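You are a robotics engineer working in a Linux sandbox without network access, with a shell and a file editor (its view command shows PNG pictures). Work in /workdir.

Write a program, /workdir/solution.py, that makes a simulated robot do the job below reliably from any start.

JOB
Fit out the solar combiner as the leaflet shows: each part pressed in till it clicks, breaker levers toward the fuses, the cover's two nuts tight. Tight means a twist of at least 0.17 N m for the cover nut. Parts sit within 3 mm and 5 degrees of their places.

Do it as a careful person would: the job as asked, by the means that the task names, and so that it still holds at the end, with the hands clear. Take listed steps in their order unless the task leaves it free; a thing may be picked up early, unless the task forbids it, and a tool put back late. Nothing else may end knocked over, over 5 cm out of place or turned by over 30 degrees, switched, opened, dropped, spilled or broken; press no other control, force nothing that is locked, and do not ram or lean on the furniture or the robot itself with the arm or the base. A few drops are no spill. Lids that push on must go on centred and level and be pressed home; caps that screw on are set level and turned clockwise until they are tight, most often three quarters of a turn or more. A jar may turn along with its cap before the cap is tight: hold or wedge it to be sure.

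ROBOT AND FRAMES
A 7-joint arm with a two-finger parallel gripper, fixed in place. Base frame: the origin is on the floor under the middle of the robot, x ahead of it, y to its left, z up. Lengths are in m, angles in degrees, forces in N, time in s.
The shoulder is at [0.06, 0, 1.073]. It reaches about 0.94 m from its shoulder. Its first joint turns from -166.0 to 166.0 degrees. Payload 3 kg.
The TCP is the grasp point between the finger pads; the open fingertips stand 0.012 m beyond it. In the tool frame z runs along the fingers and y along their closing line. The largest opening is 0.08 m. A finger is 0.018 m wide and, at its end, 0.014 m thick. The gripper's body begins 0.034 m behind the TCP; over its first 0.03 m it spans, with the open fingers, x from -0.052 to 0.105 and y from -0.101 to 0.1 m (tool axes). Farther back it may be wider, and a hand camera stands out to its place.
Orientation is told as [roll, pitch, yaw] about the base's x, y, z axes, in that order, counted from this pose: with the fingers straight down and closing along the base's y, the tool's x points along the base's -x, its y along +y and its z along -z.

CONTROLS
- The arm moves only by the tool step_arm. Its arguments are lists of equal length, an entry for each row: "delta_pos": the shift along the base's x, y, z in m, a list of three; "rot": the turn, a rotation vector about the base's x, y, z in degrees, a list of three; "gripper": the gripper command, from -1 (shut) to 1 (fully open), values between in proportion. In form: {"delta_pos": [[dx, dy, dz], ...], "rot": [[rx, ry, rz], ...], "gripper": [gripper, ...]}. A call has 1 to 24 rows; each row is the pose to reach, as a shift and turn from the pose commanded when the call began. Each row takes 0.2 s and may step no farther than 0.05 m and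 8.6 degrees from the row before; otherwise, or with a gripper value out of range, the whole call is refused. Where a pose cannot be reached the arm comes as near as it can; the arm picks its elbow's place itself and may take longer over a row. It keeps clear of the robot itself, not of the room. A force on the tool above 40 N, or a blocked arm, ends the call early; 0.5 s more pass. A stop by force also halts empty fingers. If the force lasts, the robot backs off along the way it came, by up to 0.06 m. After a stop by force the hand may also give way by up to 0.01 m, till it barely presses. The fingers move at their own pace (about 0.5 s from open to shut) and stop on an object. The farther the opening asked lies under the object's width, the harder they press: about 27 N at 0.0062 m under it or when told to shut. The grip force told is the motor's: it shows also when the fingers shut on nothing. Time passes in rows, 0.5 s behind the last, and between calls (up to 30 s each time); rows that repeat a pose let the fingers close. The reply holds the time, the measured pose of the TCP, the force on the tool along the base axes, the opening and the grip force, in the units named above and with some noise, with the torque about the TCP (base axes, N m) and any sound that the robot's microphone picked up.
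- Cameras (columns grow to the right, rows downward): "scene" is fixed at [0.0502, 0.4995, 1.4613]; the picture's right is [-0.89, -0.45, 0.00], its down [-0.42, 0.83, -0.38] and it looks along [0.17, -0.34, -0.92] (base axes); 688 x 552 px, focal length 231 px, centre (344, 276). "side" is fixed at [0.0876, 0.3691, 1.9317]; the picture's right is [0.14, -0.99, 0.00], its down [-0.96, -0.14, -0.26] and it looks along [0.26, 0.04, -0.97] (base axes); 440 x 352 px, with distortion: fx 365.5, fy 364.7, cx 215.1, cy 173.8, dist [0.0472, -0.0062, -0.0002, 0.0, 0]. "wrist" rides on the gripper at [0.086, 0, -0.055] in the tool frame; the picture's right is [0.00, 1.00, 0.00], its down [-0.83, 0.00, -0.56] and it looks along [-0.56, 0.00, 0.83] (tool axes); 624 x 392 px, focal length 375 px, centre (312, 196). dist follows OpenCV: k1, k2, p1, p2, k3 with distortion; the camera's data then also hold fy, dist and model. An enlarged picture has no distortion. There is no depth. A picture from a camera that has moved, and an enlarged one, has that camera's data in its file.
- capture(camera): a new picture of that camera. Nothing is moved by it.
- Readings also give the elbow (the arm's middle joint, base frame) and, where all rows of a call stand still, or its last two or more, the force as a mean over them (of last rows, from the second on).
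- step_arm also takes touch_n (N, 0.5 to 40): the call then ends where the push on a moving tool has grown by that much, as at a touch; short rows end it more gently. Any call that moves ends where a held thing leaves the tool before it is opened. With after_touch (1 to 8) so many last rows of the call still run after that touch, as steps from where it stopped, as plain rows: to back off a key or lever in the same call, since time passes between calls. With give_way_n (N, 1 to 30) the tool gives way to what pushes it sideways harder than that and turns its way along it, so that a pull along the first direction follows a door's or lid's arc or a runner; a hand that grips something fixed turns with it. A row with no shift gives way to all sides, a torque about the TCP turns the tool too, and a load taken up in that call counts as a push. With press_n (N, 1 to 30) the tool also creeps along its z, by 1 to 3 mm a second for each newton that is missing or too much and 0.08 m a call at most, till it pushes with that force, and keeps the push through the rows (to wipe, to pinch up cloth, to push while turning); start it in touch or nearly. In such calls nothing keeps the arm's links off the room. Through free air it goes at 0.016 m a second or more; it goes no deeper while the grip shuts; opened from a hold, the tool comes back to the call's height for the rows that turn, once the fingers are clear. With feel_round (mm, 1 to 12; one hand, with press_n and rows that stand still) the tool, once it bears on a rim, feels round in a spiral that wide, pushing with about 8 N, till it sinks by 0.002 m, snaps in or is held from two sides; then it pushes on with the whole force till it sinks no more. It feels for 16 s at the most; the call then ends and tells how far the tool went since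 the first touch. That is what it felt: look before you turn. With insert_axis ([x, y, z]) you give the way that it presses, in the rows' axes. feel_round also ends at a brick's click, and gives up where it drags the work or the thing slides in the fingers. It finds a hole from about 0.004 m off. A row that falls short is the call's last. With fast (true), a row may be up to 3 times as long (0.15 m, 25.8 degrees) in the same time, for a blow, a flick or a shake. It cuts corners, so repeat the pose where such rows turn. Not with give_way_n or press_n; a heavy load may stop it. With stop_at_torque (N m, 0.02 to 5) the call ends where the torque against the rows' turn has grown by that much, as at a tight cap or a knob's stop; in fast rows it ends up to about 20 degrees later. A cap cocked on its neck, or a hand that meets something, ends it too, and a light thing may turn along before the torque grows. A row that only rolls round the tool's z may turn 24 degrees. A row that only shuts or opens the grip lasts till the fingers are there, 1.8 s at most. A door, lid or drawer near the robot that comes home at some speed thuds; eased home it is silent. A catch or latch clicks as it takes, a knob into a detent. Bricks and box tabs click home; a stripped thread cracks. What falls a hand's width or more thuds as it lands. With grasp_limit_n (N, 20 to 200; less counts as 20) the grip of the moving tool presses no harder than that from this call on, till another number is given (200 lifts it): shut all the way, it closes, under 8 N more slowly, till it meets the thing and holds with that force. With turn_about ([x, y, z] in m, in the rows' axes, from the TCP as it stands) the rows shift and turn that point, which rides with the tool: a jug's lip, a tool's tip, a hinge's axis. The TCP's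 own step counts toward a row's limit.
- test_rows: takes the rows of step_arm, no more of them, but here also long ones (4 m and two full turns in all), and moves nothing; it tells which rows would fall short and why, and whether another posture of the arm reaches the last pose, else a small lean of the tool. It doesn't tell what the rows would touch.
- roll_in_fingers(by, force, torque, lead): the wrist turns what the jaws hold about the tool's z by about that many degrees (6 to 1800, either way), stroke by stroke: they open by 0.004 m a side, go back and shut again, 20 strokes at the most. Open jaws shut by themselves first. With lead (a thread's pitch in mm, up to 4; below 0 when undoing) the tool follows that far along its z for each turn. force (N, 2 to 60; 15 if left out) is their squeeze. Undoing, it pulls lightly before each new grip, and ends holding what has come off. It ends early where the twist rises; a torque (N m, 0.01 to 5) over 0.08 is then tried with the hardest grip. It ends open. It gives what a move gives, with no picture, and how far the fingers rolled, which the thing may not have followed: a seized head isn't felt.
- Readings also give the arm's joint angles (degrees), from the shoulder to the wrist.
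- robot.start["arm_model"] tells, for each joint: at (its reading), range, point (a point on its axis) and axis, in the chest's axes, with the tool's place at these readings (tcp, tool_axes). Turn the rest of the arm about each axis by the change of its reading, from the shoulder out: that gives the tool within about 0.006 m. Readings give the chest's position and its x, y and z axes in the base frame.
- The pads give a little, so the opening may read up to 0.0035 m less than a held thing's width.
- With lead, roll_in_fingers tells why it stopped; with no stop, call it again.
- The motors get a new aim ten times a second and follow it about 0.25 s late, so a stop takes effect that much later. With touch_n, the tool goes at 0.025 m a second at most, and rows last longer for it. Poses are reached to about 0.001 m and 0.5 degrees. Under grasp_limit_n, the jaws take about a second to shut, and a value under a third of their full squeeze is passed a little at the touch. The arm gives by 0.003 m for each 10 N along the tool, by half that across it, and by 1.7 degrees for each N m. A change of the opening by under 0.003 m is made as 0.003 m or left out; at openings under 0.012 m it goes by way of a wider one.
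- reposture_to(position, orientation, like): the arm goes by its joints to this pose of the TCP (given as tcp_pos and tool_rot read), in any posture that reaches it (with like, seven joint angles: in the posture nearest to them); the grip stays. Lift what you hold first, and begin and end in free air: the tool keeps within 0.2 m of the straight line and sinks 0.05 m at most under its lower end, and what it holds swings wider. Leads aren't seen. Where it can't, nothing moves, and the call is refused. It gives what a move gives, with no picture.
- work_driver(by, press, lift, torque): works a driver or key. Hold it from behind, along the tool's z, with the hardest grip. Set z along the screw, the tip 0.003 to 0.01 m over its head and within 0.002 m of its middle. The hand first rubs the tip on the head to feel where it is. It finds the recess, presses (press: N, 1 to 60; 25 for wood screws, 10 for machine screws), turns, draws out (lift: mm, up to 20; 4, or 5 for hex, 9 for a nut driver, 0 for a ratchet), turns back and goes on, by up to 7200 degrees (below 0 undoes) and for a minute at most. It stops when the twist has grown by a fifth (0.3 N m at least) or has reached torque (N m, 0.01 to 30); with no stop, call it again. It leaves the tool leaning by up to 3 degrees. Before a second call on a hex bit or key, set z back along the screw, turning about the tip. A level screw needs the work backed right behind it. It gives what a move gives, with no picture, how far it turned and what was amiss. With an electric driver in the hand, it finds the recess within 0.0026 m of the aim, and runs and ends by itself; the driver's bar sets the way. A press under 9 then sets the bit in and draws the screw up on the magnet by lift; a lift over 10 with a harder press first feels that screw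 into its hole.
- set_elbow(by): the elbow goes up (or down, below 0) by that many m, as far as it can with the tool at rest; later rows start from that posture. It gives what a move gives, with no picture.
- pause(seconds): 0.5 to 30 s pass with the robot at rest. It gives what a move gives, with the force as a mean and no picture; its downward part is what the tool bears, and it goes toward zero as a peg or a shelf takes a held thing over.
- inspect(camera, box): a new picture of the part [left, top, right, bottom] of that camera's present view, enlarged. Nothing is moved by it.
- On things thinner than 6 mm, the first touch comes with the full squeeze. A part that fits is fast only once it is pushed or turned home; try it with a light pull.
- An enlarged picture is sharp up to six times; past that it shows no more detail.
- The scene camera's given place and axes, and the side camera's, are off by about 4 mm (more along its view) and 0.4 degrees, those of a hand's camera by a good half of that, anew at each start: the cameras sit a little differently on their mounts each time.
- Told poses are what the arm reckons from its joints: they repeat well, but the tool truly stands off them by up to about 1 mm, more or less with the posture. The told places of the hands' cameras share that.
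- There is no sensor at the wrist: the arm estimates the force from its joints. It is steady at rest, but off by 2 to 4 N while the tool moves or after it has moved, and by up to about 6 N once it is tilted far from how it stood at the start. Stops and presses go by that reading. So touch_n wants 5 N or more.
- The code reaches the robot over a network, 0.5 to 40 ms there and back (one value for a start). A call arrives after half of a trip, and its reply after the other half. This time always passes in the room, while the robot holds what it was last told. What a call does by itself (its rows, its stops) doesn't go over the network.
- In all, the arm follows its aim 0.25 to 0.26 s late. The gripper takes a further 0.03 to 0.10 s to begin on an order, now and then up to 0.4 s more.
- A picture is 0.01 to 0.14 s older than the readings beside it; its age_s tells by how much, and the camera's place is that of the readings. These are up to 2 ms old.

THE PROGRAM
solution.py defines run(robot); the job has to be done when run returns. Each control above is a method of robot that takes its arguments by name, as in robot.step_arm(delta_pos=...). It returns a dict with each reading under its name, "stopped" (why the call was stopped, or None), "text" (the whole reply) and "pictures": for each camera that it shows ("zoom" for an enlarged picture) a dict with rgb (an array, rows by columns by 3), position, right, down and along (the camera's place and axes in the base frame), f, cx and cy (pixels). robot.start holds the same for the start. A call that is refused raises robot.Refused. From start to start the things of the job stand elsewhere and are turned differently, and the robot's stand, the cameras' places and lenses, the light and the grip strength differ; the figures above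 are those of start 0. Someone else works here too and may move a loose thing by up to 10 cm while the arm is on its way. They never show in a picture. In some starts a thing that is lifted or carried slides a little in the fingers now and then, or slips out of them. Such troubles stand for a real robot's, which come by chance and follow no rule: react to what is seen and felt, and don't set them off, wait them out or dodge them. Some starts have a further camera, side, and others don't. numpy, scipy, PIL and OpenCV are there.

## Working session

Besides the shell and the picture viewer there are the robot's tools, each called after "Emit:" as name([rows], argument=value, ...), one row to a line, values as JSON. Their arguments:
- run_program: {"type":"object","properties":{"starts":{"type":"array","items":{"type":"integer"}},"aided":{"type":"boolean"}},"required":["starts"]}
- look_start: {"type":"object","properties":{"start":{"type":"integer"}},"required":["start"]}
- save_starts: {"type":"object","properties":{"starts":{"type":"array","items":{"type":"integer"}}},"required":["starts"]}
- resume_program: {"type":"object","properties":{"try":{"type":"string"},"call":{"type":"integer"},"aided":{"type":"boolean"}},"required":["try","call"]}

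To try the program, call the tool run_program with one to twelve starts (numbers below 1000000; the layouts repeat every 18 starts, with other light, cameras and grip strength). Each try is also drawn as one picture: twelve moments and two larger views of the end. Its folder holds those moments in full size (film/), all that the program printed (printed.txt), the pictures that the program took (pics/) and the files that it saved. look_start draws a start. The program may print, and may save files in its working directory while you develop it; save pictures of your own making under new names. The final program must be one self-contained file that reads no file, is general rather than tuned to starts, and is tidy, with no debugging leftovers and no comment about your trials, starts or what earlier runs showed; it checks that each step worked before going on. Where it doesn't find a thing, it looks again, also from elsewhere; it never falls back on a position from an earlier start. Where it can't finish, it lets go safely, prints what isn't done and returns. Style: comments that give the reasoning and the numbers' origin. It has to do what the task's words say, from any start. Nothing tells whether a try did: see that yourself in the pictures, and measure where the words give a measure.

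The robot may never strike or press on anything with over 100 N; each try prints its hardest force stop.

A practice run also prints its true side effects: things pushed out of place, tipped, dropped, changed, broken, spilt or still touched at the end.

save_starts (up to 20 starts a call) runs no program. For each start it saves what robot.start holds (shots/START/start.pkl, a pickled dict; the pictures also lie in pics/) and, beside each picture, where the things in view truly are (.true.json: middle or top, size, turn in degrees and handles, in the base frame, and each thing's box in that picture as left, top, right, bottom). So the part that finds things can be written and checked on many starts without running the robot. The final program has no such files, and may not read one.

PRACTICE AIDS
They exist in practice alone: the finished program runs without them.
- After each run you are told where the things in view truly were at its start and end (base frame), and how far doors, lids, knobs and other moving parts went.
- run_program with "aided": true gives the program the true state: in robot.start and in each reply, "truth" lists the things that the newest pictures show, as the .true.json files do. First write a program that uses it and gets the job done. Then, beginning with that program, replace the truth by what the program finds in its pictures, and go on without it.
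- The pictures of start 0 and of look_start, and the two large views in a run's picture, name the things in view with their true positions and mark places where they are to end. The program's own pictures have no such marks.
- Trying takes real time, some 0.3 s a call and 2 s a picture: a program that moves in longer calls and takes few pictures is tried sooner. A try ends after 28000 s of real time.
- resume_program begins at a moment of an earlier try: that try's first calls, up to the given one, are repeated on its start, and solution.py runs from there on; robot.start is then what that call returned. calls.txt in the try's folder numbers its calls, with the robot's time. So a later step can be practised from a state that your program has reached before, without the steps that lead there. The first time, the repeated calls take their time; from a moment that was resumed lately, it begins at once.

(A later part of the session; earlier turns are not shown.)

Emit:
run_program(starts=[84,85,86,87,88,89,90,91,92,93], aided=true)

```text
start 84: the program ran to its end; ended at 1716 s after 811 calls; force stops 0; side effects: none; picture: runs/033_start84/film.png
truly, at the start (base frame, m): clear cover middle [0.593, 0.437, 0.787], turned 49.0 degrees; blue string fuse middle [0.02, 0.772, 0.755], turned -45.0 degrees; yellow string fuse middle [0.049, 0.743, 0.755], turned -45.0 degrees; yellow string fuse middle [0.105, 0.687, 0.755], turned -45.0 degrees; blue string fuse middle [0.077, 0.715, 0.755], turned -45.0 degrees; fuse guard middle [0.198, 0.852, 0.766], turned 141.0 degrees; red surge plug middle [0.259, 0.752, 0.749], turned -136.0 degrees; circuit breaker middle [0.355, 0.371, 0.777], turned -57.0 degrees; green surge plug middle [-0.007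, 0.681, 0.749], turned -135.0 degrees; circuit breaker middle [0.398, 0.338, 0.777], turned -27.0 degrees; red surge plug middle [-0.081, 0.731, 0.749], turned -135.0 degrees; circuit breaker middle [0.519, 0.249, 0.777], turned -46.0 degrees; comb bar middle [0.193, 0.448, 0.746], turned -87.0 degrees; cover nut middle [0.098, 0.806, 0.752], turned 141.0 degrees; cover nut middle [0.405, 0.749, 0.752], turned 131.0 degrees
truly, at the end (base frame, m): clear cover middle [0.357, 0.577, 0.814], turned 135.0 degrees; blue string fuse middle [0.354, 0.505, 0.767], turned -45.0 degrees; yellow string fuse middle [0.332, 0.529, 0.767], turned -45.0 degrees; yellow string fuse middle [0.309, 0.551, 0.767], turned 135.0 degrees; blue string fuse middle [0.287, 0.574, 0.767], turned 135.0 degrees; fuse guard middle [0.32, 0.54, 0.772], turned -45.0 degrees; red surge plug middle [0.338, 0.652, 0.783], turned -45.0 degrees; circuit breaker middle [0.402, 0.588, 0.793], turned -45.0 degrees; green surge plug middle [0.354, 0.636, 0.783], turned 135.0 degrees; circuit breaker middle [0.418, 0.572, 0.793], turned -45.0 degrees; red surge plug middle [0.369, 0.622, 0.783], turned -46.0 degrees; circuit breaker middle [0.433, 0.557, 0.793], turned -45.0 degrees; comb bar middle [0.439, 0.594, 0.813], turned 136.0 degrees; cover nut middle [0.284, 0.649, 0.852], turned 163.0 degrees; cover nut middle [0.43, 0.503, 0.852], turned 150.0 degrees; leaflet middle [0.622, 0.8, 0.873], turned -45.0 degrees
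done [] 1663

start 85: the program ran to its end; ended at 1458 s after 698 calls; force stops 0; side effects: none; picture: runs/033_start85/film.png
truly, at the start (base frame, m): clear cover middle [0.739, 0.308, 0.787], turned -138.0 degrees; blue string fuse middle [0.141, 0.649, 0.755], turned -33.0 degrees; yellow string fuse middle [0.175, 0.627, 0.755], turned -33.0 degrees; yellow string fuse middle [0.242, 0.584, 0.755], turned -33.0 degrees; blue string fuse middle [0.208, 0.606, 0.755], turned -33.0 degrees; fuse guard middle [0.469, 0.674, 0.766], turned -136.0 degrees; red surge plug middle [0.374, 0.707, 0.749], turned 117.0 degrees; circuit breaker middle [0.526, 0.22, 0.777], turned -26.0 degrees; green surge plug middle [0.296, 0.664, 0.749], turned 131.0 degrees; circuit breaker middle [0.571, 0.193, 0.777], turned -41.0 degrees; red surge plug middle [0.293, 0.443, 0.749], turned 143.0 degrees; circuit breaker middle [0.759, 0.112, 0.777], turned -40.0 degrees; comb bar middle [0.216, 0.76, 0.746], turned 87.0 degrees; cover nut middle [0.582, 0.622, 0.752], turned -173.0 degrees; cover nut middle [0.432, 0.292, 0.752], turned 82.0 degrees; fuse board middle [0.213, 0.602, 0.749], turned -33.0 degrees
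truly, at the end (base frame, m): clear cover middle [0.499, 0.435, 0.814], turned -45.0 degrees; blue string fuse middle [0.495, 0.364, 0.768], turned -57.0 degrees; yellow string fuse middle [0.474, 0.387, 0.767], turned -45.0 degrees; yellow string fuse middle [0.451, 0.41, 0.767], turned -45.0 degrees; blue string fuse middle [0.428, 0.433, 0.767], turned -45.0 degrees; fuse guard middle [0.462, 0.398, 0.772], turned 135.0 degrees; red surge plug middle [0.51, 0.48, 0.783], turned -45.0 degrees; circuit breaker middle [0.544, 0.446, 0.793], turned -45.0 degrees; green surge plug middle [0.495, 0.495, 0.783], turned 135.0 degrees; circuit breaker middle [0.559, 0.431, 0.793], turned -45.0 degrees; red surge plug middle [0.48, 0.51, 0.783], turned -45.0 degrees; circuit breaker middle [0.574, 0.416, 0.793], turned -45.0 degrees; comb bar middle [0.581, 0.453, 0.813], turned 135.0 degrees; cover nut middle [0.571, 0.362, 0.852], turned 88.0 degrees; cover nut middle [0.426, 0.508, 0.852], turned 123.0 degrees; leaflet middle [0.819, 0.608, 0.873], turned -50.0 degrees
done [] 1346

start 86: the program ran to its end; ended at 1768 s after 740 calls; force stops 0; side effects: none; picture: runs/033_start86/film.png
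truly, at the start (base frame, m): clear cover middle [0.758, 0.295, 0.787], turned -113.0 degrees; blue string fuse middle [0.013, 0.624, 0.755], turned -43.0 degrees; yellow string fuse middle [0.042, 0.597, 0.755], turned -43.0 degrees; yellow string fuse middle [0.101, 0.542, 0.755], turned -43.0 degrees; blue string fuse middle [0.071, 0.569, 0.755], turned -43.0 degrees; fuse guard middle [0.194, 0.646, 0.766], turned -66.0 degrees; red surge plug middle [0.372, 0.633, 0.749], turned 29.0 degrees; circuit breaker middle [0.439, 0.212, 0.777], turned -63.0 degrees; green surge plug middle [0.224, 0.825, 0.749], turned 80.0 degrees; circuit breaker middle [0.523, 0.184, 0.777], turned -19.0 degrees; red surge plug middle [0.025, 0.528, 0.749], turned 83.0 degrees; circuit breaker middle [0.527, 0.093, 0.777], turned -36.0 degrees; comb bar middle [0.056, 0.724, 0.746], turned 148.0 degrees; cover nut middle [0.533, 0.319, 0.752], turned -80.0 degrees; cover nut middle [-0.05, 0.78, 0.752], turned -131.0 degrees; leaflet middle [0.564, 0.671, 0.873], turned -44.0 degrees
truly, at the end (base frame, m): clear cover middle [0.357, 0.436, 0.814], turned -45.0 degrees; blue string fuse middle [0.355, 0.364, 0.767], turned -45.0 degrees; yellow string fuse middle [0.332, 0.387, 0.767], turned -45.0 degrees; yellow string fuse middle [0.309, 0.41, 0.767], turned -45.0 degrees; blue string fuse middle [0.287, 0.432, 0.767], turned -45.0 degrees; fuse guard middle [0.32, 0.398, 0.772], turned -45.0 degrees; red surge plug middle [0.369, 0.48, 0.783], turned 135.0 degrees; circuit breaker middle [0.418, 0.431, 0.793], turned -45.0 degrees; green surge plug middle [0.354, 0.495, 0.783], turned 135.0 degrees; circuit breaker middle [0.402, 0.446, 0.793], turned -45.0 degrees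; red surge plug middle [0.338, 0.511, 0.783], turned 134.0 degrees; circuit breaker middle [0.433, 0.416, 0.793], turned -45.0 degrees; comb bar middle [0.439, 0.453, 0.813], turned -45.0 degrees; cover nut middle [0.43, 0.362, 0.852], turned -90.0 degrees; cover nut middle [0.284, 0.508, 0.852], turned -171.0 degrees; leaflet middle [0.564, 0.671, 0.873], turned -44.0 degrees
done [] 1916

start 87: the program ran to its end; ended at 2078 s after 933 calls; force stops 1, the hardest at 40 N; side effects: none; picture: runs/033_start87/film.png
truly, at the start (base frame, m): clear cover middle [0.696, 0.301, 0.787], turned 145.0 degrees; blue string fuse middle [0.033, 0.782, 0.755], turned -59.0 degrees; yellow string fuse middle [0.054, 0.748, 0.755], turned -59.0 degrees; yellow string fuse middle [0.096, 0.68, 0.755], turned -59.0 degrees; blue string fuse middle [0.075, 0.714, 0.755], turned -59.0 degrees; fuse guard middle [0.265, 0.85, 0.766], turned -151.0 degrees; red surge plug middle [0.105, 0.511, 0.749], turned 108.0 degrees; circuit breaker middle [0.373, 0.287, 0.777], turned -44.0 degrees; green surge plug middle [0.293, 0.701, 0.749], turned -117.0 degrees; circuit breaker middle [0.415, 0.243, 0.777], turned -11.0 degrees; red surge plug middle [0.205, 0.735, 0.749], turned -143.0 degrees; circuit breaker middle [0.491, 0.157, 0.777], turned -75.0 degrees; comb bar middle [0.271, 0.363, 0.746], turned 153.0 degrees; cover nut middle [0.446, 0.625, 0.752], turned -46.0 degrees; cover nut middle [0.225, 0.425, 0.752], turned -139.0 degrees
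truly, at the end (base frame, m): clear cover middle [0.357, 0.506, 0.814], turned 135.0 degrees; blue string fuse middle [0.355, 0.435, 0.767], turned -45.0 degrees; yellow string fuse middle [0.332, 0.458, 0.767], turned -45.0 degrees; yellow string fuse middle [0.309, 0.481, 0.767], turned -45.0 degrees; blue string fuse middle [0.287, 0.503, 0.767], turned 135.0 degrees; fuse guard middle [0.32, 0.469, 0.772], turned 135.0 degrees; red surge plug middle [0.369, 0.551, 0.783], turned 135.0 degrees; circuit breaker middle [0.402, 0.517, 0.793], turned -45.0 degrees; green surge plug middle [0.354, 0.565, 0.783], turned 135.0 degrees; circuit breaker middle [0.418, 0.502, 0.793], turned -45.0 degrees; red surge plug middle [0.338, 0.581, 0.783], turned -45.0 degrees; circuit breaker middle [0.433, 0.486, 0.793], turned -46.0 degrees; comb bar middle [0.439, 0.524, 0.813], turned 135.0 degrees; cover nut middle [0.43, 0.433, 0.852], turned -131.0 degrees; cover nut middle [0.284, 0.578, 0.852], turned -75.0 degrees; leaflet middle [0.572, 0.745, 0.873], turned -40.0 degrees
done [] 2152

start 88: the program ran to its end; ended at 3616 s after 1435 calls; force stops 0; side effects: none; picture: runs/033_start88/film.png
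truly, at the start (base frame, m): clear cover middle [0.244, -0.649, 0.787], turned -127.0 degrees; blue string fuse middle [0.655, -0.011, 0.755], turned -137.0 degrees; yellow string fuse middle [0.626, -0.038, 0.755], turned -137.0 degrees; yellow string fuse middle [0.567, -0.092, 0.755], turned -137.0 degrees; blue string fuse middle [0.596, -0.065, 0.755], turned -137.0 degrees; fuse guard middle [0.741, -0.281, 0.766], turned 148.0 degrees; red surge plug middle [0.371, -0.2, 0.749], turned 160.0 degrees; circuit breaker middle [0.193, -0.409, 0.777], turned -153.0 degrees; green surge plug middle [0.804, -0.163, 0.749], turned -113.0 degrees; circuit breaker middle [0.157, -0.466, 0.777], turned -117.0 degrees; red surge plug middle [0.536, -0.008, 0.749], turned -52.0 degrees; circuit breaker middle [0.094, -0.534, 0.777], turned -143.0 degrees; comb bar middle [0.47, -0.082, 0.746], turned 153.0 degrees; cover nut middle [0.457, -0.161, 0.752], turned 116.0 degrees; cover nut middle [0.666, -0.399, 0.752], turned -177.0 degrees
truly, at the end (base frame, m): clear cover middle [0.435, -0.357, 0.814], turned 45.0 degrees; blue string fuse middle [0.365, -0.355, 0.767], turned -135.0 degrees; yellow string fuse middle [0.387, -0.332, 0.767], turned -135.0 degrees; yellow string fuse middle [0.41, -0.309, 0.767], turned 45.0 degrees; blue string fuse middle [0.432, -0.287, 0.767], turned -135.0 degrees; fuse guard middle [0.398, -0.32, 0.772], turned 45.0 degrees; red surge plug middle [0.511, -0.338, 0.783], turned -135.0 degrees; circuit breaker middle [0.446, -0.402, 0.793], turned -135.0 degrees; green surge plug middle [0.495, -0.354, 0.783], turned -135.0 degrees; circuit breaker middle [0.431, -0.417, 0.793], turned -135.0 degrees; red surge plug middle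 [0.48, -0.369, 0.783], turned -135.0 degrees; circuit breaker middle [0.416, -0.433, 0.793], turned -135.0 degrees; comb bar middle [0.599, -0.301, 0.761], turned -134.0 degrees; cover nut middle [0.362, -0.43, 0.852], turned 129.0 degrees; cover nut middle [0.508, -0.284, 0.852], turned 171.0 degrees; leaflet middle [0.624, -0.689, 0.873], turned -131.0 degrees
done [6] 4136

start 89: the program ran to its end; ended at 4542 s after 1502 calls; force stops 13, the hardest at 40 N; side effects: none; picture: runs/033_start89/film.png
truly, at the start (base frame, m): clear cover middle [0.73, 0.143, 0.787], turned 133.0 degrees; blue string fuse middle [0.189, 0.642, 0.755], turned -73.0 degrees; yellow string fuse middle [0.201, 0.604, 0.755], turned -73.0 degrees; yellow string fuse middle [0.224, 0.527, 0.755], turned -73.0 degrees; blue string fuse middle [0.212, 0.566, 0.755], turned -73.0 degrees; fuse guard middle [0.353, 0.7, 0.766], turned 156.0 degrees; red surge plug middle [0.094, 0.765, 0.749], turned 58.0 degrees; circuit breaker middle [0.495, 0.103, 0.777], turned -42.0 degrees; green surge plug middle [0.068, 0.719, 0.749], turned 139.0 degrees; circuit breaker middle [0.499, 0.193, 0.777], turned -51.0 degrees; red surge plug middle [0.103, 0.463, 0.749], turned 63.0 degrees; circuit breaker middle [0.59, 0.03, 0.777], turned -79.0 degrees; comb bar middle [0.423, 0.556, 0.746], turned -72.0 degrees; cover nut middle [0.263, 0.291, 0.752], turned -84.0 degrees; cover nut middle [0.278, 0.405, 0.752], turned 123.0 degrees
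truly, at the end (base frame, m): clear cover middle [0.428, 0.364, 0.814], turned 135.0 degrees; blue string fuse middle [0.425, 0.294, 0.767], turned 135.0 degrees; yellow string fuse middle [0.38, 0.339, 0.767], turned 135.0 degrees; yellow string fuse middle [0.335, 0.4, 0.753], turned 178.0 degrees; blue string fuse middle [0.357, 0.361, 0.768], turned 135.0 degrees; fuse guard middle [0.391, 0.327, 0.772], turned 135.0 degrees; red surge plug middle [0.439, 0.41, 0.783], turned 135.0 degrees; circuit breaker middle [0.488, 0.36, 0.793], turned -45.0 degrees; green surge plug middle [0.424, 0.424, 0.783], turned -45.0 degrees; circuit breaker middle [0.473, 0.375, 0.793], turned -45.0 degrees; red surge plug middle [0.409, 0.44, 0.783], turned -45.0 degrees; circuit breaker middle [0.503, 0.345, 0.793], turned -45.0 degrees; comb bar middle [0.51, 0.382, 0.813], turned 136.0 degrees; cover nut middle [0.355, 0.437, 0.852], turned -89.0 degrees; cover nut middle [0.501, 0.291, 0.852], turned 122.0 degrees; leaflet middle [0.673, 0.57, 0.873], turned -57.0 degrees
done [9] 4903

start 90: the program ran to its end; ended at 3346 s after 1294 calls; force stops 4, the hardest at 40 N; side effects: none; picture: runs/033_start90/film.png
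truly, at the start (base frame, m): clear cover middle [0.718, 0.274, 0.787], turned -38.0 degrees; blue string fuse middle [0.072, 0.58, 0.755], turned -35.0 degrees; yellow string fuse middle [0.105, 0.557, 0.755], turned -35.0 degrees; yellow string fuse middle [0.171, 0.511, 0.755], turned -35.0 degrees; blue string fuse middle [0.138, 0.534, 0.755], turned -35.0 degrees; fuse guard middle [0.32, 0.74, 0.766], turned -67.0 degrees; red surge plug middle [0.183, 0.636, 0.749], turned 110.0 degrees; circuit breaker middle [0.51, 0.239, 0.777], turned -34.0 degrees; green surge plug middle [0.474, 0.635, 0.749], turned 36.0 degrees; circuit breaker middle [0.561, 0.146, 0.777], turned -44.0 degrees; red surge plug middle [0.037, 0.753, 0.749], turned 72.0 degrees; circuit breaker middle [0.649, 0.09, 0.777], turned -37.0 degrees; comb bar middle [0.539, 0.555, 0.746], turned 95.0 degrees; cover nut middle [0.238, 0.675, 0.752], turned -97.0 degrees; cover nut middle [0.601, 0.498, 0.752], turned -116.0 degrees; fuse board middle [0.143, 0.53, 0.749], turned -35.0 degrees
truly, at the end (base frame, m): clear cover middle [0.428, 0.435, 0.814], turned -45.0 degrees; blue string fuse middle [0.425, 0.365, 0.767], turned -45.0 degrees; yellow string fuse middle [0.403, 0.387, 0.767], turned -45.0 degrees; yellow string fuse middle [0.38, 0.41, 0.767], turned 135.0 degrees; blue string fuse middle [0.358, 0.433, 0.767], turned -45.0 degrees; fuse guard middle [0.363, 0.427, 0.777], turned -45.0 degrees; red surge plug middle [0.409, 0.51, 0.783], turned -45.0 degrees; circuit breaker middle [0.473, 0.446, 0.793], turned -45.0 degrees; green surge plug middle [0.424, 0.495, 0.783], turned 135.0 degrees; circuit breaker middle [0.488, 0.431, 0.793], turned -45.0 degrees;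 red surge plug middle [0.439, 0.48, 0.783], turned -45.0 degrees; circuit breaker middle [0.503, 0.416, 0.793], turned -45.0 degrees; comb bar middle [0.51, 0.453, 0.813], turned 135.0 degrees; cover nut middle [0.355, 0.508, 0.852], turned -144.0 degrees; cover nut middle [0.501, 0.362, 0.852], turned -121.0 degrees; leaflet middle [0.624, 0.722, 0.873], turned -42.0 degrees
done [11] 3571

start 91: the program ran to its end; ended at 1429 s after 657 calls; force stops 0; side effects: none; picture: runs/033_start91/film.png
truly, at the start (base frame, m): clear cover middle [0.682, 0.246, 0.787], turned -50.0 degrees; blue string fuse middle [0.046, 0.644, 0.755], turned -47.0 degrees; yellow string fuse middle [0.073, 0.615, 0.755], turned -47.0 degrees; yellow string fuse middle [0.128, 0.556, 0.755], turned -47.0 degrees; blue string fuse middle [0.101, 0.585, 0.755], turned -47.0 degrees; fuse guard middle [0.143, 0.804, 0.766], turned -147.0 degrees; red surge plug middle [0.237, 0.59, 0.749], turned 156.0 degrees; circuit breaker middle [0.475, 0.218, 0.777], turned -70.0 degrees; green surge plug middle [0.385, 0.649, 0.749], turned -79.0 degrees; circuit breaker middle [0.488, 0.121, 0.777], turned -20.0 degrees; red surge plug middle [0.178, 0.391, 0.749], turned -163.0 degrees; circuit breaker middle [0.567, 0.102, 0.777], turned -57.0 degrees; comb bar middle [0.507, 0.532, 0.746], turned 78.0 degrees; cover nut middle [0.382, 0.745, 0.752], turned 136.0 degrees; cover nut middle [0.355, 0.226, 0.752], turned 127.0 degrees; fuse board middle [0.105, 0.581, 0.749], turned -47.0 degrees
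truly, at the end (base frame, m): clear cover middle [0.393, 0.4, 0.814], turned -45.0 degrees; yellow string fuse middle [0.367, 0.352, 0.767], turned 135.0 degrees; yellow string fuse middle [0.344, 0.374, 0.767], turned 135.0 degrees; blue string fuse middle [0.322, 0.397, 0.767], turned 135.0 degrees; fuse guard middle [0.356, 0.363, 0.772], turned 135.0 degrees; red surge plug middle [0.405, 0.444, 0.783], turned 135.0 degrees; circuit breaker middle [0.438, 0.411, 0.793], turned -45.0 degrees; green surge plug middle [0.389, 0.459, 0.783], turned 135.0 degrees; circuit breaker middle [0.453, 0.396, 0.793], turned -45.0 degrees; red surge plug middle [0.374, 0.475, 0.783], turned -45.0 degrees; circuit breaker middle [0.468, 0.38, 0.793], turned -45.0 degrees; comb bar middle [0.475, 0.418, 0.813], turned -45.0 degrees; cover nut middle [0.465, 0.327, 0.852], turned 175.0 degrees; cover nut middle [0.32, 0.472, 0.852], turned 142.0 degrees; leaflet middle [0.671, 0.615, 0.873], turned -45.0 degrees
done [] 1284

start 92: the program ran to its end; ended at 1743 s after 806 calls; force stops 0; side effects: none; picture: runs/033_start92/film.png
truly, at the start (base frame, m): clear cover middle [0.776, 0.247, 0.787], turned 54.0 degrees; blue string fuse middle [0.067, 0.618, 0.755], turned -43.0 degrees; yellow string fuse middle [0.097, 0.591, 0.755], turned -43.0 degrees; yellow string fuse middle [0.155, 0.536, 0.755], turned -43.0 degrees; blue string fuse middle [0.126, 0.564, 0.755], turned -43.0 degrees; fuse guard middle [0.224, 0.688, 0.766], turned 9.0 degrees; red surge plug middle [0.332, 0.605, 0.749], turned -54.0 degrees; circuit breaker middle [0.497, 0.25, 0.777], turned -77.0 degrees; green surge plug middle [0.417, 0.661, 0.749], turned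 -25.0 degrees; circuit breaker middle [0.509, 0.172, 0.777], turned -42.0 degrees; red surge plug middle [0.549, 0.521, 0.749], turned -168.0 degrees; circuit breaker middle [0.576, 0.1, 0.777], turned -57.0 degrees; comb bar middle [0.206, 0.415, 0.746], turned -147.0 degrees; cover nut middle [0.334, 0.27, 0.752], turned -36.0 degrees; cover nut middle [0.137, 0.453, 0.752], turned -150.0 degrees; fuse board middle [0.13, 0.559, 0.749], turned -43.0 degrees
truly, at the end (base frame, m): clear cover middle [0.428, 0.436, 0.814], turned 135.0 degrees; blue string fuse middle [0.425, 0.364, 0.767], turned -45.0 degrees; yellow string fuse middle [0.402, 0.387, 0.767], turned -45.0 degrees; yellow string fuse middle [0.38, 0.41, 0.767], turned 135.0 degrees; blue string fuse middle [0.358, 0.433, 0.767], turned -46.0 degrees; fuse guard middle [0.254, 0.623, 0.766], turned -20.0 degrees; red surge plug middle [0.409, 0.51, 0.783], turned 135.0 degrees; circuit breaker middle [0.473, 0.446, 0.793], turned -45.0 degrees; green surge plug middle [0.424, 0.495, 0.783], turned 135.0 degrees; circuit breaker middle [0.488, 0.431, 0.793], turned -45.0 degrees; red surge plug middle [0.439, 0.48, 0.783], turned -45.0 degrees; circuit breaker middle [0.503, 0.416, 0.793], turned -45.0 degrees; comb bar middle [0.51, 0.453, 0.813], turned 135.0 degrees; cover nut middle [0.355, 0.508, 0.852], turned 57.0 degrees; cover nut middle [0.501, 0.362, 0.852], turned -78.0 degrees; leaflet middle [0.659, 0.64, 0.873], turned -42.0 degrees
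done [11] 1768

start 93: the program ran to its end; ended at 3832 s after 1517 calls; force stops 3, the hardest at 55 N; side effects: none; picture: runs/033_start93/film.png
truly, at the start (base frame, m): clear cover middle [0.763, 0.25, 0.787], turned -33.0 degrees; blue string fuse middle [0.051, 0.639, 0.755], turned -32.0 degrees; yellow string fuse middle [0.085, 0.618, 0.755], turned -32.0 degrees; yellow string fuse middle [0.152, 0.575, 0.755], turned -32.0 degrees; blue string fuse middle [0.119, 0.597, 0.755], turned -32.0 degrees; fuse guard middle [0.256, 0.633, 0.766], turned 126.0 degrees; red surge plug middle [0.197, 0.431, 0.749], turned -110.0 degrees; circuit breaker middle [0.45, 0.204, 0.777], turned -52.0 degrees; green surge plug middle [0.487, 0.629, 0.749], turned 1.0 degrees; circuit breaker middle [0.489, 0.183, 0.777], turned -46.0 degrees; red surge plug middle [0.381, 0.615, 0.749], turned 114.0 degrees; circuit breaker middle [0.573, 0.077, 0.777], turned -38.0 degrees; comb bar middle [0.333, 0.328, 0.746], turned 4.0 degrees; cover nut middle [0.108, 0.477, 0.752], turned -88.0 degrees; cover nut middle [0.498, 0.53, 0.752], turned 17.0 degrees
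truly, at the end (base frame, m): clear cover middle [0.428, 0.435, 0.814], turned -45.0 degrees; blue string fuse middle [0.309, 0.432, 0.761], turned 45.0 degrees; yellow string fuse middle [0.402, 0.387, 0.767], turned 135.0 degrees; yellow string fuse middle [0.38, 0.409, 0.767], turned -45.0 degrees; blue string fuse middle [0.357, 0.432, 0.767], turned -45.0 degrees; fuse guard middle [0.576, 0.105, 0.766], turned 0.0 degrees; red surge plug middle [0.409, 0.51, 0.783], turned -45.0 degrees; circuit breaker middle [0.473, 0.446, 0.793], turned -45.0 degrees; green surge plug middle [0.424, 0.495, 0.783], turned -45.0 degrees; circuit breaker middle [0.488, 0.431, 0.793], turned -45.0 degrees; red surge plug middle [0.439, 0.48, 0.783], turned 135.0 degrees; circuit breaker middle [0.503, 0.416, 0.793], turned -45.0 degrees; comb bar middle [0.51, 0.453, 0.813], turned 135.0 degrees; cover nut middle [0.355, 0.508, 0.852], turned -109.0 degrees; cover nut middle [0.501, 0.362, 0.852], turned 18.0 degrees; leaflet middle [0.657, 0.675, 0.873], turned -45.0 degrees
done [10, 11] 3876
```

```bash
cd /workdir; cat td.py tf.sh | head -40; for d in runs/033_start*; do echo "$(basename $d) drops $(grep -c '^## DROP' $d/trace.txt) natural $(grep -c 'left the tool' $d/trace.txt)"; done
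```

```text
# td.py RUNPREFIX : drops by kind with outcome of their step
import re,glob,sys,collections
rows=collections.defaultdict(list)
for f in sorted(glob.glob(f'runs/{sys.argv[1]}_start*/trace.txt')):
    s=re.search(r'start(\d+)',f)[1]
    for blk in open(f).read().split('## ===== ')[1:]:
        k=blk.split()[0]; ds=re.findall(r'## DROP (.*?) \[(.*?)\]',blk)
        bad='## FAILED' in blk; tr=len([t for t in re.findall('## TROUBLE (.*)',blk) if 'slipped' not in t]); nu=blk.count('## NUDGE')
        for i,(n,p) in enumerate(ds):
            last=i==len(ds)-1
            rows[n.split()[-1]].append(p.replace('.0','').replace(' ','')+(f"<{s}:{k}{'X' if bad else ''}{'t%d'%tr if tr else ''}{'n%d'%nu if nu else ''}>" if last and (bad or tr or nu) else ''))
for n,v in rows.items(): print(n,len(v),' '.join(v))
#!/bin/sh
# tf.sh RUN STEP : the notable lines of one step
awk -v k="$2" '/^## =====/{f=($3==k)} f' runs/$1/trace.txt | awk '/pic [0-9]+$/{p=$NF} /^## (DROP|FAILED|HUNT|TROUBLE|NOPLAN|NUDGE|ROOM|move|examined|UNWIND|LAYDOWN|FELT|PUSHED|=====|END|left)/{print "p" p, substr($0,4)}' | sed 's/np.float64//; s/true-est/te/g; s/\.0\b//g; s/, /,/g' | grep -v "slipped out" | cut -c1-${W:-140} | head -${N:-40}
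033_start84 drops 12 natural 0
033_start85 drops 5 natural 0
033_start86 drops 7 natural 1
033_start87 drops 11 natural 0
033_start88 drops 9 natural 0
033_start89 drops 10 natural 1
033_start90 drops 10 natural 0
033_start91 drops 7 natural 1
033_start92 drops 7 natural 3
033_start93 drops 8 natural 0
```

```bash
cd /workdir && python3 td.py 033; echo; N=14 sh tf.sh 033_start85 10; echo; N=22 sh tf.sh 033_start90 11; echo; N=16 sh tf.sh 033_start92 11
```

```text
plug 33 -79,42,130 -126,-74,66 -95,-169,37 -106,-143,57 -187,-116,78 -114,135,65 -134,101,66 -218,-7,91 -67,40,53<87:0t1n6> -84,43,125 -207,59,29 -227,-6,29 -53,123,57 -251,-136,39<89:0t1> -325,-115,20 -343,-106,40 -311,-130,20 -148,65,56 -295,-40,20 -225,-13,29 -25,72,95 -229,-17,30 -169,-151,34 -144,-156,40 -213,166,30 -279,74,34 -25,40,54 -190,38,63 -191,-143,51 -144,32,91 -130,-160,20 -46,39,126 -24,-136,56
breaker 11 175,3,114 133,-134,57 339,-98,98 103,28,130 67,40,53 67,40,53 350,-122,100 24,76,53 -74,135,81 284,-83,101 106,5,130
fuse 14 -219,-101,52 -113,-119,74<84:7t1> 48,-52,68 49,-110,67 48,-52,68 48,-51,67 -76,-122,75 273,-110,59 -39,-118,68 -190,-30,85<89:8t2n11> -48,-51,68 -16,-138,68 -168,-113,63 -4,-111,66<93:10Xt7n27>
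guard 8 -101,-39,130 -249,64,31 -270,111,28 -233,166,44 -2,-53,95<90:11Xt7n35> -152,-25,131<92:11Xt7> -2,-113,74 150,-106,60<93:11Xt6>
nut 12 201,-131,70 -24,112,126 -147,-150,38<85:10t2> -257,20,101 45,124,52 50,123,82 -189,13,75 -103,-0,136 -99,-129,131 287,-27,110 239,-145,54 245,-101,20
bar 7 -361,50,26 239,-100,26 230,-8,81 -94,79,91 -292,-124,37 -109,-173,37 196,-77,48<92:6t1>
cover 1 340,33,31<88:6Xt6n5>

p ===== 10 blue fuse 728
p117 examined blue fuse [((0.73),'te [0.2,-0.2,0.6] z 0.755 tilt 1')]
p117 move blue fuse 1 0 14 True from [-405,-101,14]
p120 DROP blue fuse [49,-110,67] pic 120
p122 HUNT blue fuse ((0.73),'[43,-129.7,7.6][-14.2,-3.5,172.1]','te [0.1,-0.3,-0.6] z 0.747 tilt 95')
p123 examined blue fuse [((0.73),'te [0.1,-0.3,-0.6] z 0.747 tilt 95')]
p123 NOPLAN blue fuse
p124 examined cover nut [((0.57),'te [-0.1,-0,0.2] z 0.752 tilt 0')]
p124 move cover nut -11 -10 22 False from [56,-148,12]
p127 DROP cover nut [-147,-150,38] pic 127
p130 examined blue fuse [((0.73),'te [-20.4,1.8,-0.6] z 0.747 tilt 69')]
p130 move blue fuse 3 0 14 True from [43,-130,8]
p131 TROUBLE the fingers met something on the way to the blue fuse
p133 examined blue fuse [((0.73),'te [-23.9,2.5,-0.6] z 0.747 tilt 99')]

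p ===== 11 fuse guard 1268
p163 examined fuse guard [((0.83),'te [-0,-0.4,0] z 0.766 tilt 0')]
p163 move fuse guard 0 0 49 True from [-292,140,26]
p166 DROP fuse guard [-2,-53,95] pic 166
p168 HUNT fuse guard ((0.83),'[-32.2,-51.8,51.6][179.2,0,15.8]','te [-3.1,0.1,17.7] z 0.784 tilt 10')
p169 examined fuse guard [((0.98),'te [-3.2,0.5,17.6] z 0.784 tilt 10')]
p169 NOPLAN fuse guard
p169 NUDGE fuse guard [[-27,-52,26],[-45,-62,26]] True 0 0
p172 HUNT fuse guard ((0.83),'[-32,-51.5,52][179.1,0.2,15.4]','te [-3.1,-0.1,17.3] z 0.784 tilt 10')
p173 examined fuse guard [((0.98),'te [-3.3,-0,17.6] z 0.784 tilt 10')]
p173 NOPLAN fuse guard
p173 NUDGE fuse guard [[-27,-52,26],[-45,-62,26]] True 0 0
p176 HUNT fuse guard ((0.8),'[-32.1,-51.2,51.5][179.2,0.2,15.2]','te [-2.9,-0.5,17.8] z 0.784 tilt 10')
p177 examined fuse guard [((0.98),'te [-3.8,-0.3,17.6] z 0.784 tilt 10')]
p177 NOPLAN fuse guard
p177 NUDGE fuse guard [[-27,-51,26],[-44,-61,26]] True 0 0
p180 HUNT fuse guard ((0.87),'[-32.1,-51.3,51.8][179.1,0.2,15.3]','te [-3,-0.4,17.5] z 0.784 tilt 10')
p181 examined fuse guard [((0.97),'te [-3.2,-0.5,17.5] z 0.784 tilt 10')]
p181 NOPLAN fuse guard
p181 NUDGE fuse guard [[-28,-51,26],[-45,-61,26]] True 0 0
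p184 HUNT fuse guard ((0.78),'[-40.8,-52.2,45.3][179.8,0.2,5.9]','te [-0.8,-0.2,17.4] z 0.777 tilt 4')
p185 examined fuse guard [((0.98),'te [-1.1,-0.1,17.4] z 0.777 tilt 4')]

p ===== 11 fuse guard 1443
p165 examined fuse guard [((0.76),'te [1.2,1,0.8] z 0.766 tilt 0')]
p165 move fuse guard 1 0 49 True from [-323,35,25]
p168 DROP fuse guard [-152,-25,131] pic 168
p170 HUNT fuse guard ((0.65),'[-195.3,-7.4,43.7][-81.2,144.5,-30.6]','te [-5.9,4.6,16.9] z 0.777 tilt 24')
p171 examined fuse guard [((0.93),'te [-5.8,5,16.9] z 0.777 tilt 24')]
p171 move fuse guard -20 70 66 False from [-186,-13,20]
p174 move fuse guard -30 60 66 False from [-265,35,69]
p178 examined fuse guard [((0.52),'te [0.5,-1.7,-0.7] z 0.766 tilt 180')]
p178 move fuse guard -2 0 49 True from [-267,37,27]
p179 TROUBLE the fuse guard does not lie as it seemed to
p181 examined fuse guard [((0.48),'te [0.8,-1.5,-16.6] z 0.766 tilt 180')]
p181 move fuse guard -3 0 49 True from [-267,36,43]
p182 TROUBLE the fingers missed the fuse guard
p184 examined fuse guard [((0.64),'te [-0.9,0.3,-15.9] z 0.766 tilt 180')]
p184 move fuse guard 0 0 49 True from [-266,35,42]
```

```bash
cd /workdir && N=40 sh tf.sh 033_start85 10 | tail -n +13; grep -n "down\|FELT\|PUSHED" runs/033_start85/trace.txt | sed -n '11,13p' | cut -c1-150; echo; N=24 sh tf.sh 033_start88 6; echo; N=12 sh tf.sh 033_start93 10; echo;  N=14 sh tf.sh 033_start93 11; cat fp.py
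```

```text
p131 TROUBLE the fingers met something on the way to the blue fuse
p133 examined blue fuse [((0.73),'te [-23.9,2.5,-0.6] z 0.747 tilt 99')]
p133 move blue fuse -3 0 14 True from [43,-130,8]
p134 TROUBLE the blue fuse is not where it was
p150 HUNT blue fuse ((0.61),'[20.1,-126.2,10.5][55.8,-23,161.9]','te [-1,-1,-3.5] z 0.747 tilt 99')
p151 examined blue fuse [((0.61),'te [-1,-1,-3.5] z 0.747 tilt 99')]
p151 move blue fuse -3 12 14 False from [20,-126,10]
p154 move blue fuse -20 -20 14 True from [185,-100,7]
p158 FELT [-0.1,0.9,0.1][0.3,-0.4,-0.5] True
p159 left te [0.1,-0.9,1.4] z 0.768 tilt 81
563:## down [-0.2, -1.2, -0.1][0.0, -0.1, 0.1] True
726:## down [-0.0, -0.3, 2.8][-0.5, -0.1, -0.3] False
728:## FELT [-0.1, 0.9, 0.1][0.3, -0.4, -0.5] True

p ===== 6 comb bar 1709
p96 examined comb bar [((0.71),'te [-0.3,0.3,-0] z 0.746 tilt 90')]
p96 move comb bar 50 -40 20 True from [-219,-170,6]
p99 DROP comb bar [-94,79,91] pic 99
p101 HUNT comb bar ((0.54),'[-17.4,228.4,59.8][-55.7,-1.4,81.7]','te [-126.1,-163.7,-52.4] z 0.761 tilt 0')
p102 examined comb bar []
p117 HUNT comb bar ((0.39),'[45.7,294.4,119.4][-109.5,-15.3,-85.4]','te [-218,-231.5,-96] z 0.761 tilt 0')
p120 HUNT comb bar ((0.41),'[3.6,248.2,40][-122.3,24.2,73]','te [-144.3,-185.8,-11.2] z 0.761 tilt 0')
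p123 HUNT comb bar ((0.42),'[-10,241.5,44.3][-123.8,14.5,21.4]','te [-141.7,-182.8,-11.2] z 0.761 tilt 0')
p126 HUNT comb bar ((0.39),'[6.8,245.6,81][-149.4,16.6,-29.2]','te [-171,-177.9,-41.9] z 0.761 tilt 0')
p126 TROUBLE no comb bar is to be seen
p142 HUNT comb bar ((0.57),'[-22.6,227.6,77][-122.5,7,47.9]','te [-121.5,-166.9,-46.2] z 0.761 tilt 0')
p143 examined comb bar []
p158 HUNT comb bar None
p161 HUNT comb bar ((0.38),'[-227.7,-19.3,69.3][42.3,-79.9,79]','te [77.2,116.8,-51.4] z 0.761 tilt 0')
p164 HUNT comb bar None
p167 HUNT comb bar ((0.45),'[-0.3,248.7,50][-128,6.1,48.2]','te [-143.4,-186.7,-17.6] z 0.761 tilt 0')
p168 examined comb bar []
p183 HUNT comb bar ((0.57),'[135.7,324,102.3][-91,36.9,-144.6]','te [-310.3,-240.9,-89.1] z 0.761 tilt 0')
p184 examined comb bar [((0.57),'te [-310.3,-240.9,-89.1] z 0.761 tilt 0')]
p184 NOPLAN comb bar
p184 NUDGE comb bar [[155,317,110],[155,227,110]] True 20 0
p187 HUNT comb bar ((0.27),'[228.3,275.2,36.8][-100.4,-28.2,140.1]','te [-363.4,-194.2,-21.9] z 0.761 tilt 0')
p190 HUNT comb bar ((0.25),'[217.6,279.9,50.5][-64.2,-30.1,121.1]','te [-354.9,-202.6,-41.2] z 0.761 tilt 0')

p ===== 10 blue fuse 1060
p137 examined blue fuse [((0.69),'te [-0.1,-0.2,0.7] z 0.755 tilt 9')]
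p137 move blue fuse 0 0 14 True from [-411,-122,14]
p140 DROP blue fuse [-4,-111,66] pic 140
p142 HUNT blue fuse ((0.73),'[-71.6,-85.3,23.3][-17.8,-23.8,88.8]','te [0.1,-0.3,-0.4] z 0.763 tilt 26')
p143 examined blue fuse [((0.73),'te [0.1,-0.3,-0.4] z 0.763 tilt 26')]
p143 NOPLAN blue fuse
p143 NUDGE blue fuse [[-72,-85,23],[-117,-163,23]] True 0 0
p146 HUNT blue fuse ((0.63),'[-72.5,-85.5,22.3][5.3,-45.2,93.8]','te [0.4,-0.9,0.6] z 0.763 tilt 27')
p147 examined blue fuse [((0.63),'te [0.4,-0.9,0.6] z 0.763 tilt 27')]
p147 NOPLAN blue fuse
p147 NUDGE blue fuse [[-73,-85,22],[-118,-163,22]] True 0 0

p ===== 11 fuse guard 3358
p283 examined fuse guard [((0.82),'te [0.3,-0.1,0.4] z 0.766 tilt 0')]
p283 move fuse guard 0 0 49 True from [-272,19,25]
p287 FELT [0.9,6.1,11.3][-1.3,2.9,0.7] False
p289 FELT [-1.1,11.4,11.9][-0.4,2.6,1.4] False
p289 TROUBLE the hand stopped 10 mm and 2 degrees short
p289 LAYDOWN -6 [573.1,107.4,742.6][1.6,1.3,-30.5]
p290 DROP fuse guard [-2,-113,74] pic 290
p292 HUNT fuse guard ((0.64),'[0.8,-47.3,21.2][-25.5,0,1.1]','te [0.1,-0.1,-0.7] z 0.784 tilt 26')
p293 examined fuse guard [((0.76),'te [-0.1,-0.3,-0.3] z 0.784 tilt 26')]
p293 move fuse guard 0 -25 49 False from [1,-36,44]
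p296 move fuse guard 0 0 49 True from [335,-130,26]
p299 DROP fuse guard [150,-106,60] pic 299
p302 examined fuse guard [((0.81),'te [0.2,-0.4,0.1] z 0.766 tilt 0')]
# fp.py RUN:PIC ... : overlay of the last logged fit at each picture (green after, magenta before); plain picture if none
import sys
from fv import *
ims=[];C={}
for a in sys.argv[1:]:
    r,i=a.split(':'); full=i.endswith('f'); i=int(i.rstrip('f')); r=r if '_' in r else '028_start'+r
    D=C.get(r) or C.setdefault(r,loadrun(r)); fs=[f for f in D['fits'] if f['pic']==i and f['what']!='box']
    if fs and not full: f=fs[-1]; im=overlay(fitpic(D,f),KINDS[f['kind']].shape,[f['after'],f['before']],(520,330))
    else: im=cv2.resize((255*(D['pics'][i]['rgb'][...,::-1]/255)**.7).astype(np.uint8),(520,330))
    cv2.putText(im,a,(5,20),0,.6,(0,255,255),2); ims.append(im)
sheet(ims)
```

```bash
cd /workdir && python3 fp.py 033_start85:159 033_start88:99f 033_start88:100f 033_start90:169 033_start92:178 033_start93:143
```

```text
(no output)
```

View /workdir/v/p.png

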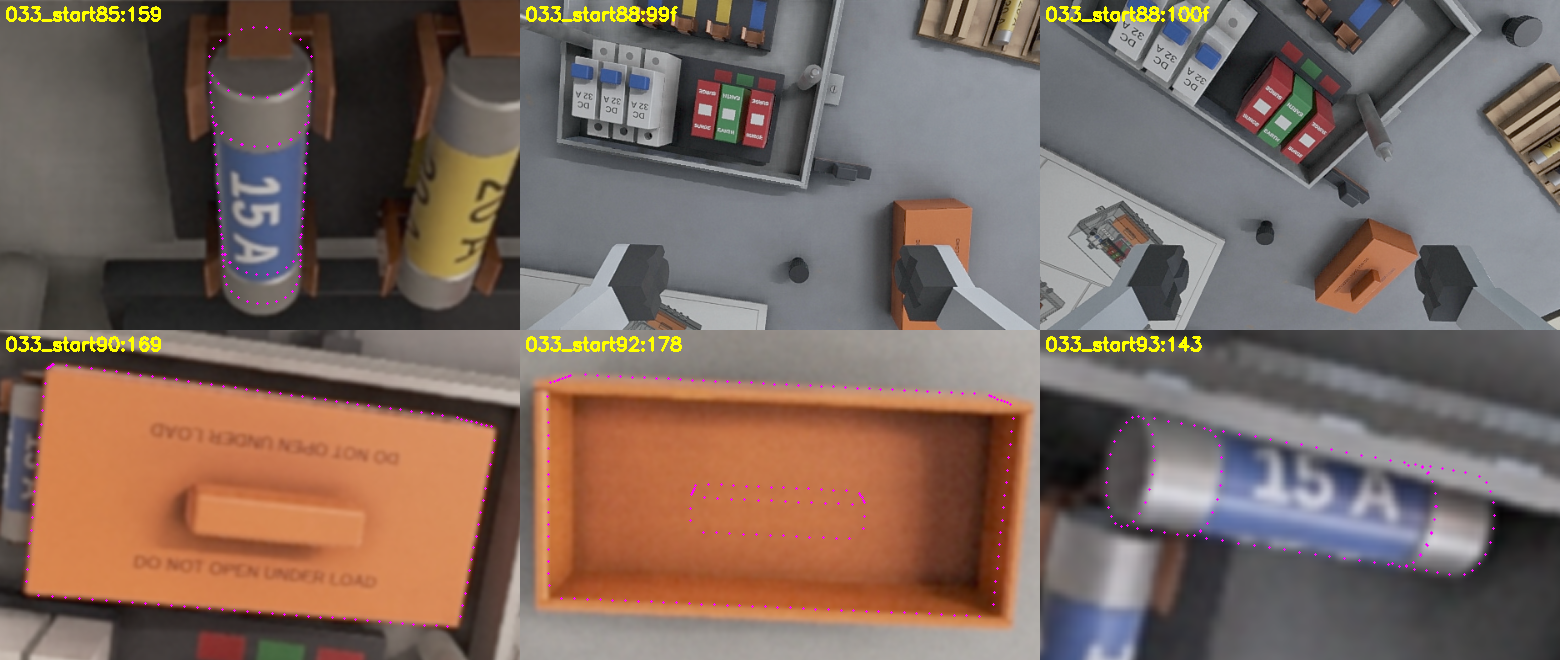

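```bash
cd /workdir && cat src/e9.py; cat sn.py; cat fv.py; N=60 W=110 sh tf.sh 033_start89 9 | grep -v "examined\|NOPLAN" | head -24; N=60 W=110 sh tf.sh 033_start89 8 | grep  "NUDGE\|move" | head -14
```

```text
def run(robot):
    global REC
    RUN,SNAP=CASES[min(CASES,key=lambda t:abs(t-robot.start["t"]))]
    st=pickle.load(open(f'/workdir/shots/{int(RUN.split("start")[1])%18}/start.pkl','rb')); lg=pickle.load(open(f'/workdir/runs/{RUN}/log.pkl','rb')); S=lg['snaps'][SNAP]
    robot.start['arm_model']=st['arm_model']
    REC=robot=Rec(robot); job=REC.job=Job(robot); B=job.scout.bench=Bench(lg['box']); job.scout.planner=Planner(job.arm.chain,B); job.arm.mount=lg['mount']
    B.leaflet=S['leaflet']; B.things=[Thing(KINDS[n],at,sc) for n,at,sc in S['things']]; B.fitted=[Thing(KINDS[n],at,sc) for n,at,sc in S['fitted']]; job.planner.ground=S['ground']
    k=len(B.fitted); say('=====',k,'x',0); n=[0]; nudge=job.nudge
    def limited(t):
        n[0]+=1
        if n[0]>8: raise KeyError('enough')
        return nudge(t)
    job.nudge=limited
    try: job.do(STEPS[k:]); print('ok')
    except Exception as e: print(repr(e)[:200])
    robot.save(box=B.box,mount=job.arm.mount)
CASES={657.7:('028_start71',0),631.6:('028_start61',0),345:('028_start66',0)}
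# helpers: rebuild the bench from a snap
from t4 import *
def from_snap(run,i):
    D=loadrun(run); S=D['snaps'][i]; s=int(run.split('start')[1])
    B=Bench(D['box']); B.leaflet=S['leaflet']
    B.things=[Thing(KINDS[n],at,sc) for n,at,sc in S['things']]; B.fitted=[Thing(KINDS[n],at,sc) for n,at,sc in S['fitted']]
    B.things=[t for t in B.things if t is B.things[S["thing"]] or t.score>CONFIRMED or not t.kind.holds or B.lacking(t.kind)>0 or setattr(t,"at",shift(9,9)) or 1]
    PL=Planner(Chain(start(s%18)),B); PL.ground=S['ground']
    return B,PL,B.things[S['thing']],STEPS[S['step']]
def loc(B,t): return (t.kind.name,round(float(t.score),2),(apply(inverse(B.box),t.middle)/MM).round().tolist())
# fv.py RUN [list | fit indices...] : overlays of logged fits (green = after, red = before)
import sys
from t4 import *
def fitpic(D,f):
    p=D['pics'][f['pic']]; return Picture(p,D['mount'],[(fingers(p['width']),toolof(p))])
def overlay(P,sh,ats,size=(620,400),gamma=.7):
    pts=[P.project(apply(at,sh.point[sh.edges(at,P.eye)])) for at in ats]; a=np.vstack(pts); a=a[P.shows(a,-10)]
    lo,hi=a.min(0)-12,a.max(0)+12; k=min(size[0]/(hi-lo)[0],size[1]/(hi-lo)[1]); c=(lo+hi)/2
    M=np.array([[k,0,size[0]/2-k*c[0]],[0,k,size[1]/2-k*c[1]]])
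    im=cv2.warpAffine((255*(P.rgb[...,::-1].clip(0,255)/255)**gamma).astype(np.uint8),M,size,flags=cv2.INTER_CUBIC)
    for q,col in zip(pts,[(0,255,0),(255,0,255)]):
        for x,y in q*k+M[:,2]: cv2.circle(im,(round(x),round(y)),1,col,-1)
    return im
def sheet(ims,n=3):
    while len(ims)%n and len(ims)>n: ims.append(ims[0]*0)
    cv2.imwrite('v/p.png',np.vstack([np.hstack(ims[k:k+n]) for k in range(0,len(ims),n)]))
if __name__=='__main__':
    D=loadrun(sys.argv[1])
    if len(sys.argv)==2: print(' '.join(f"{i}:{f['what'][0]}{(f['kind'] or '')[-4:]}" for i,f in enumerate(D['fits']) if f['what']!='box'))
    else:
        ims=[]
        for i in map(int,sys.argv[2:]):
            f=D['fits'][i]; im=overlay(fitpic(D,f),KINDS[f['kind']].shape if f['kind'] else BOX,[f['after']]); cv2.putText(im,str(i),(5,20),0,.7,(0,255,255),2); ims.append(im)
        sheet(ims)
p ===== 9 yellow fuse 2406
p216 HUNT yellow fuse ((0.7),'[-94.4,-49.3,12.6][-4.8,6.3,39.8]','te [-0.1,-0.4,0.4] z 0.753 tilt 117')
p217 NUDGE yellow fuse [[-94,-49,12],[-94,-69,12]] True 0 0
p220 HUNT yellow fuse ((0.69),'[-93.9,-61.5,12.4][18.8,5,-141]','te [0.1,-0.2,0.6] z 0.753 tilt 135')
p221 NUDGE yellow fuse [[-94,-61,12],[-94,-41,12]] True 20 0
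p224 HUNT yellow fuse ((0.64),'[-95.3,-54.2,12.4][3,-0.1,-142.3]','te [0,-0.4,0.6] z 0.753 tilt 81')
p225 NUDGE yellow fuse [[-95,-54,12],[-95,-34,12]] True 35 0
p228 HUNT yellow fuse ((0.7),'[-94.7,-47,12.6][0.2,-2.2,-143]','te [0.2,0.2,0.4] z 0.753 tilt 63')
p229 NUDGE yellow fuse [[-95,-47,12],[-95,-67,12]] True -20 0
p232 HUNT yellow fuse ((0.67),'[-90.7,-56.2,12.6][-5.1,11.1,37.3]','te [-0.3,0.2,0.4] z 0.753 tilt 63')
p232 TROUBLE the yellow fuse does not come to lie as needed
p234 NUDGE yellow fuse [[-91,-56,12],[-91,-36,12]] True 35 0
p237 HUNT yellow fuse ((0.71),'[-94,-59.1,12.7][-4.6,10.4,39.1]','te [0.2,0.2,0.3] z 0.753 tilt 45')
p238 NUDGE yellow fuse [[-94,-59,12],[-76,-69,12]] True 0 0
p241 HUNT yellow fuse ((0.72),'[-86.7,-63.2,12.6][8.5,-0.1,-139.4]','te [-0,0.1,0.4] z 0.753 tilt 45')
p242 NUDGE yellow fuse [[-87,-63,12],[-87,-43,12]] True 35 0
p245 HUNT yellow fuse ((0.71),'[-87.3,-59.7,13.2][6.1,1.2,-139.3]','te [-0.2,0.1,-0.2] z 0.753 tilt 27')
p246 NUDGE yellow fuse [[-87,-60,13],[-87,-40,13]] True 20 0
p249 HUNT yellow fuse ((0.69),'[-88.2,-56.6,12.8][-2,1.4,40.6]','te [-0.7,-0.2,0.2] z 0.753 tilt 27')
p250 NUDGE yellow fuse [[-88,-57,13],[-88,-37,13]] True 35 0
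p253 HUNT yellow fuse ((0.66),'[-91.5,-55.1,12.5][-7.3,13.6,41.6]','te [-0.2,-0.2,0.5] z 0.753 tilt 27')
p253 TROUBLE the yellow fuse does not come to lie as needed
p255 NUDGE yellow fuse [[-91,-55,12],[-81,-72,12]] True 35 0
p258 HUNT yellow fuse ((0.69),'[-85.5,-69.3,12.5][-5.8,5.2,41.9]','te [-0.6,-0.2,0.5] z 0.753 tilt 27')
p135 move yellow fuse 0 0 14 True from [-260,-30,14]
p141 NUDGE yellow fuse [[-98,-36,12],[-88,-53,12]] True -20 0
p145 NUDGE yellow fuse [[-90,-48,12],[-80,-66,12]] True 35 0
p149 NUDGE yellow fuse [[-95,-55,13],[-85,-38,13]] True 20 0
p153 NUDGE yellow fuse [[-96,-47,12],[-96,-67,12]] True -20 0
p157 NUDGE yellow fuse [[-94,-64,12],[-84,-46,12]] True 20 0
p162 NUDGE yellow fuse [[-95,-54,12],[-85,-37,12]] True 35 0
p166 NUDGE yellow fuse [[-94,-51,12],[-84,-69,12]] True 20 0
p170 NUDGE yellow fuse [[-87,-66,12],[-87,-46,12]] True 20 0
p174 NUDGE yellow fuse [[-95,-60,13],[-85,-42,13]] True 35 0
p178 NUDGE yellow fuse [[-92,-55,12],[-92,-35,12]] True 20 0
p183 NUDGE yellow fuse [[-90,-51,12],[-90,-31,12]] True 20 0
p187 move yellow fuse 0 0 14 True from [-330,9,15]
p193 move yellow fuse 1 0 14 False from [-251,27,7]
```

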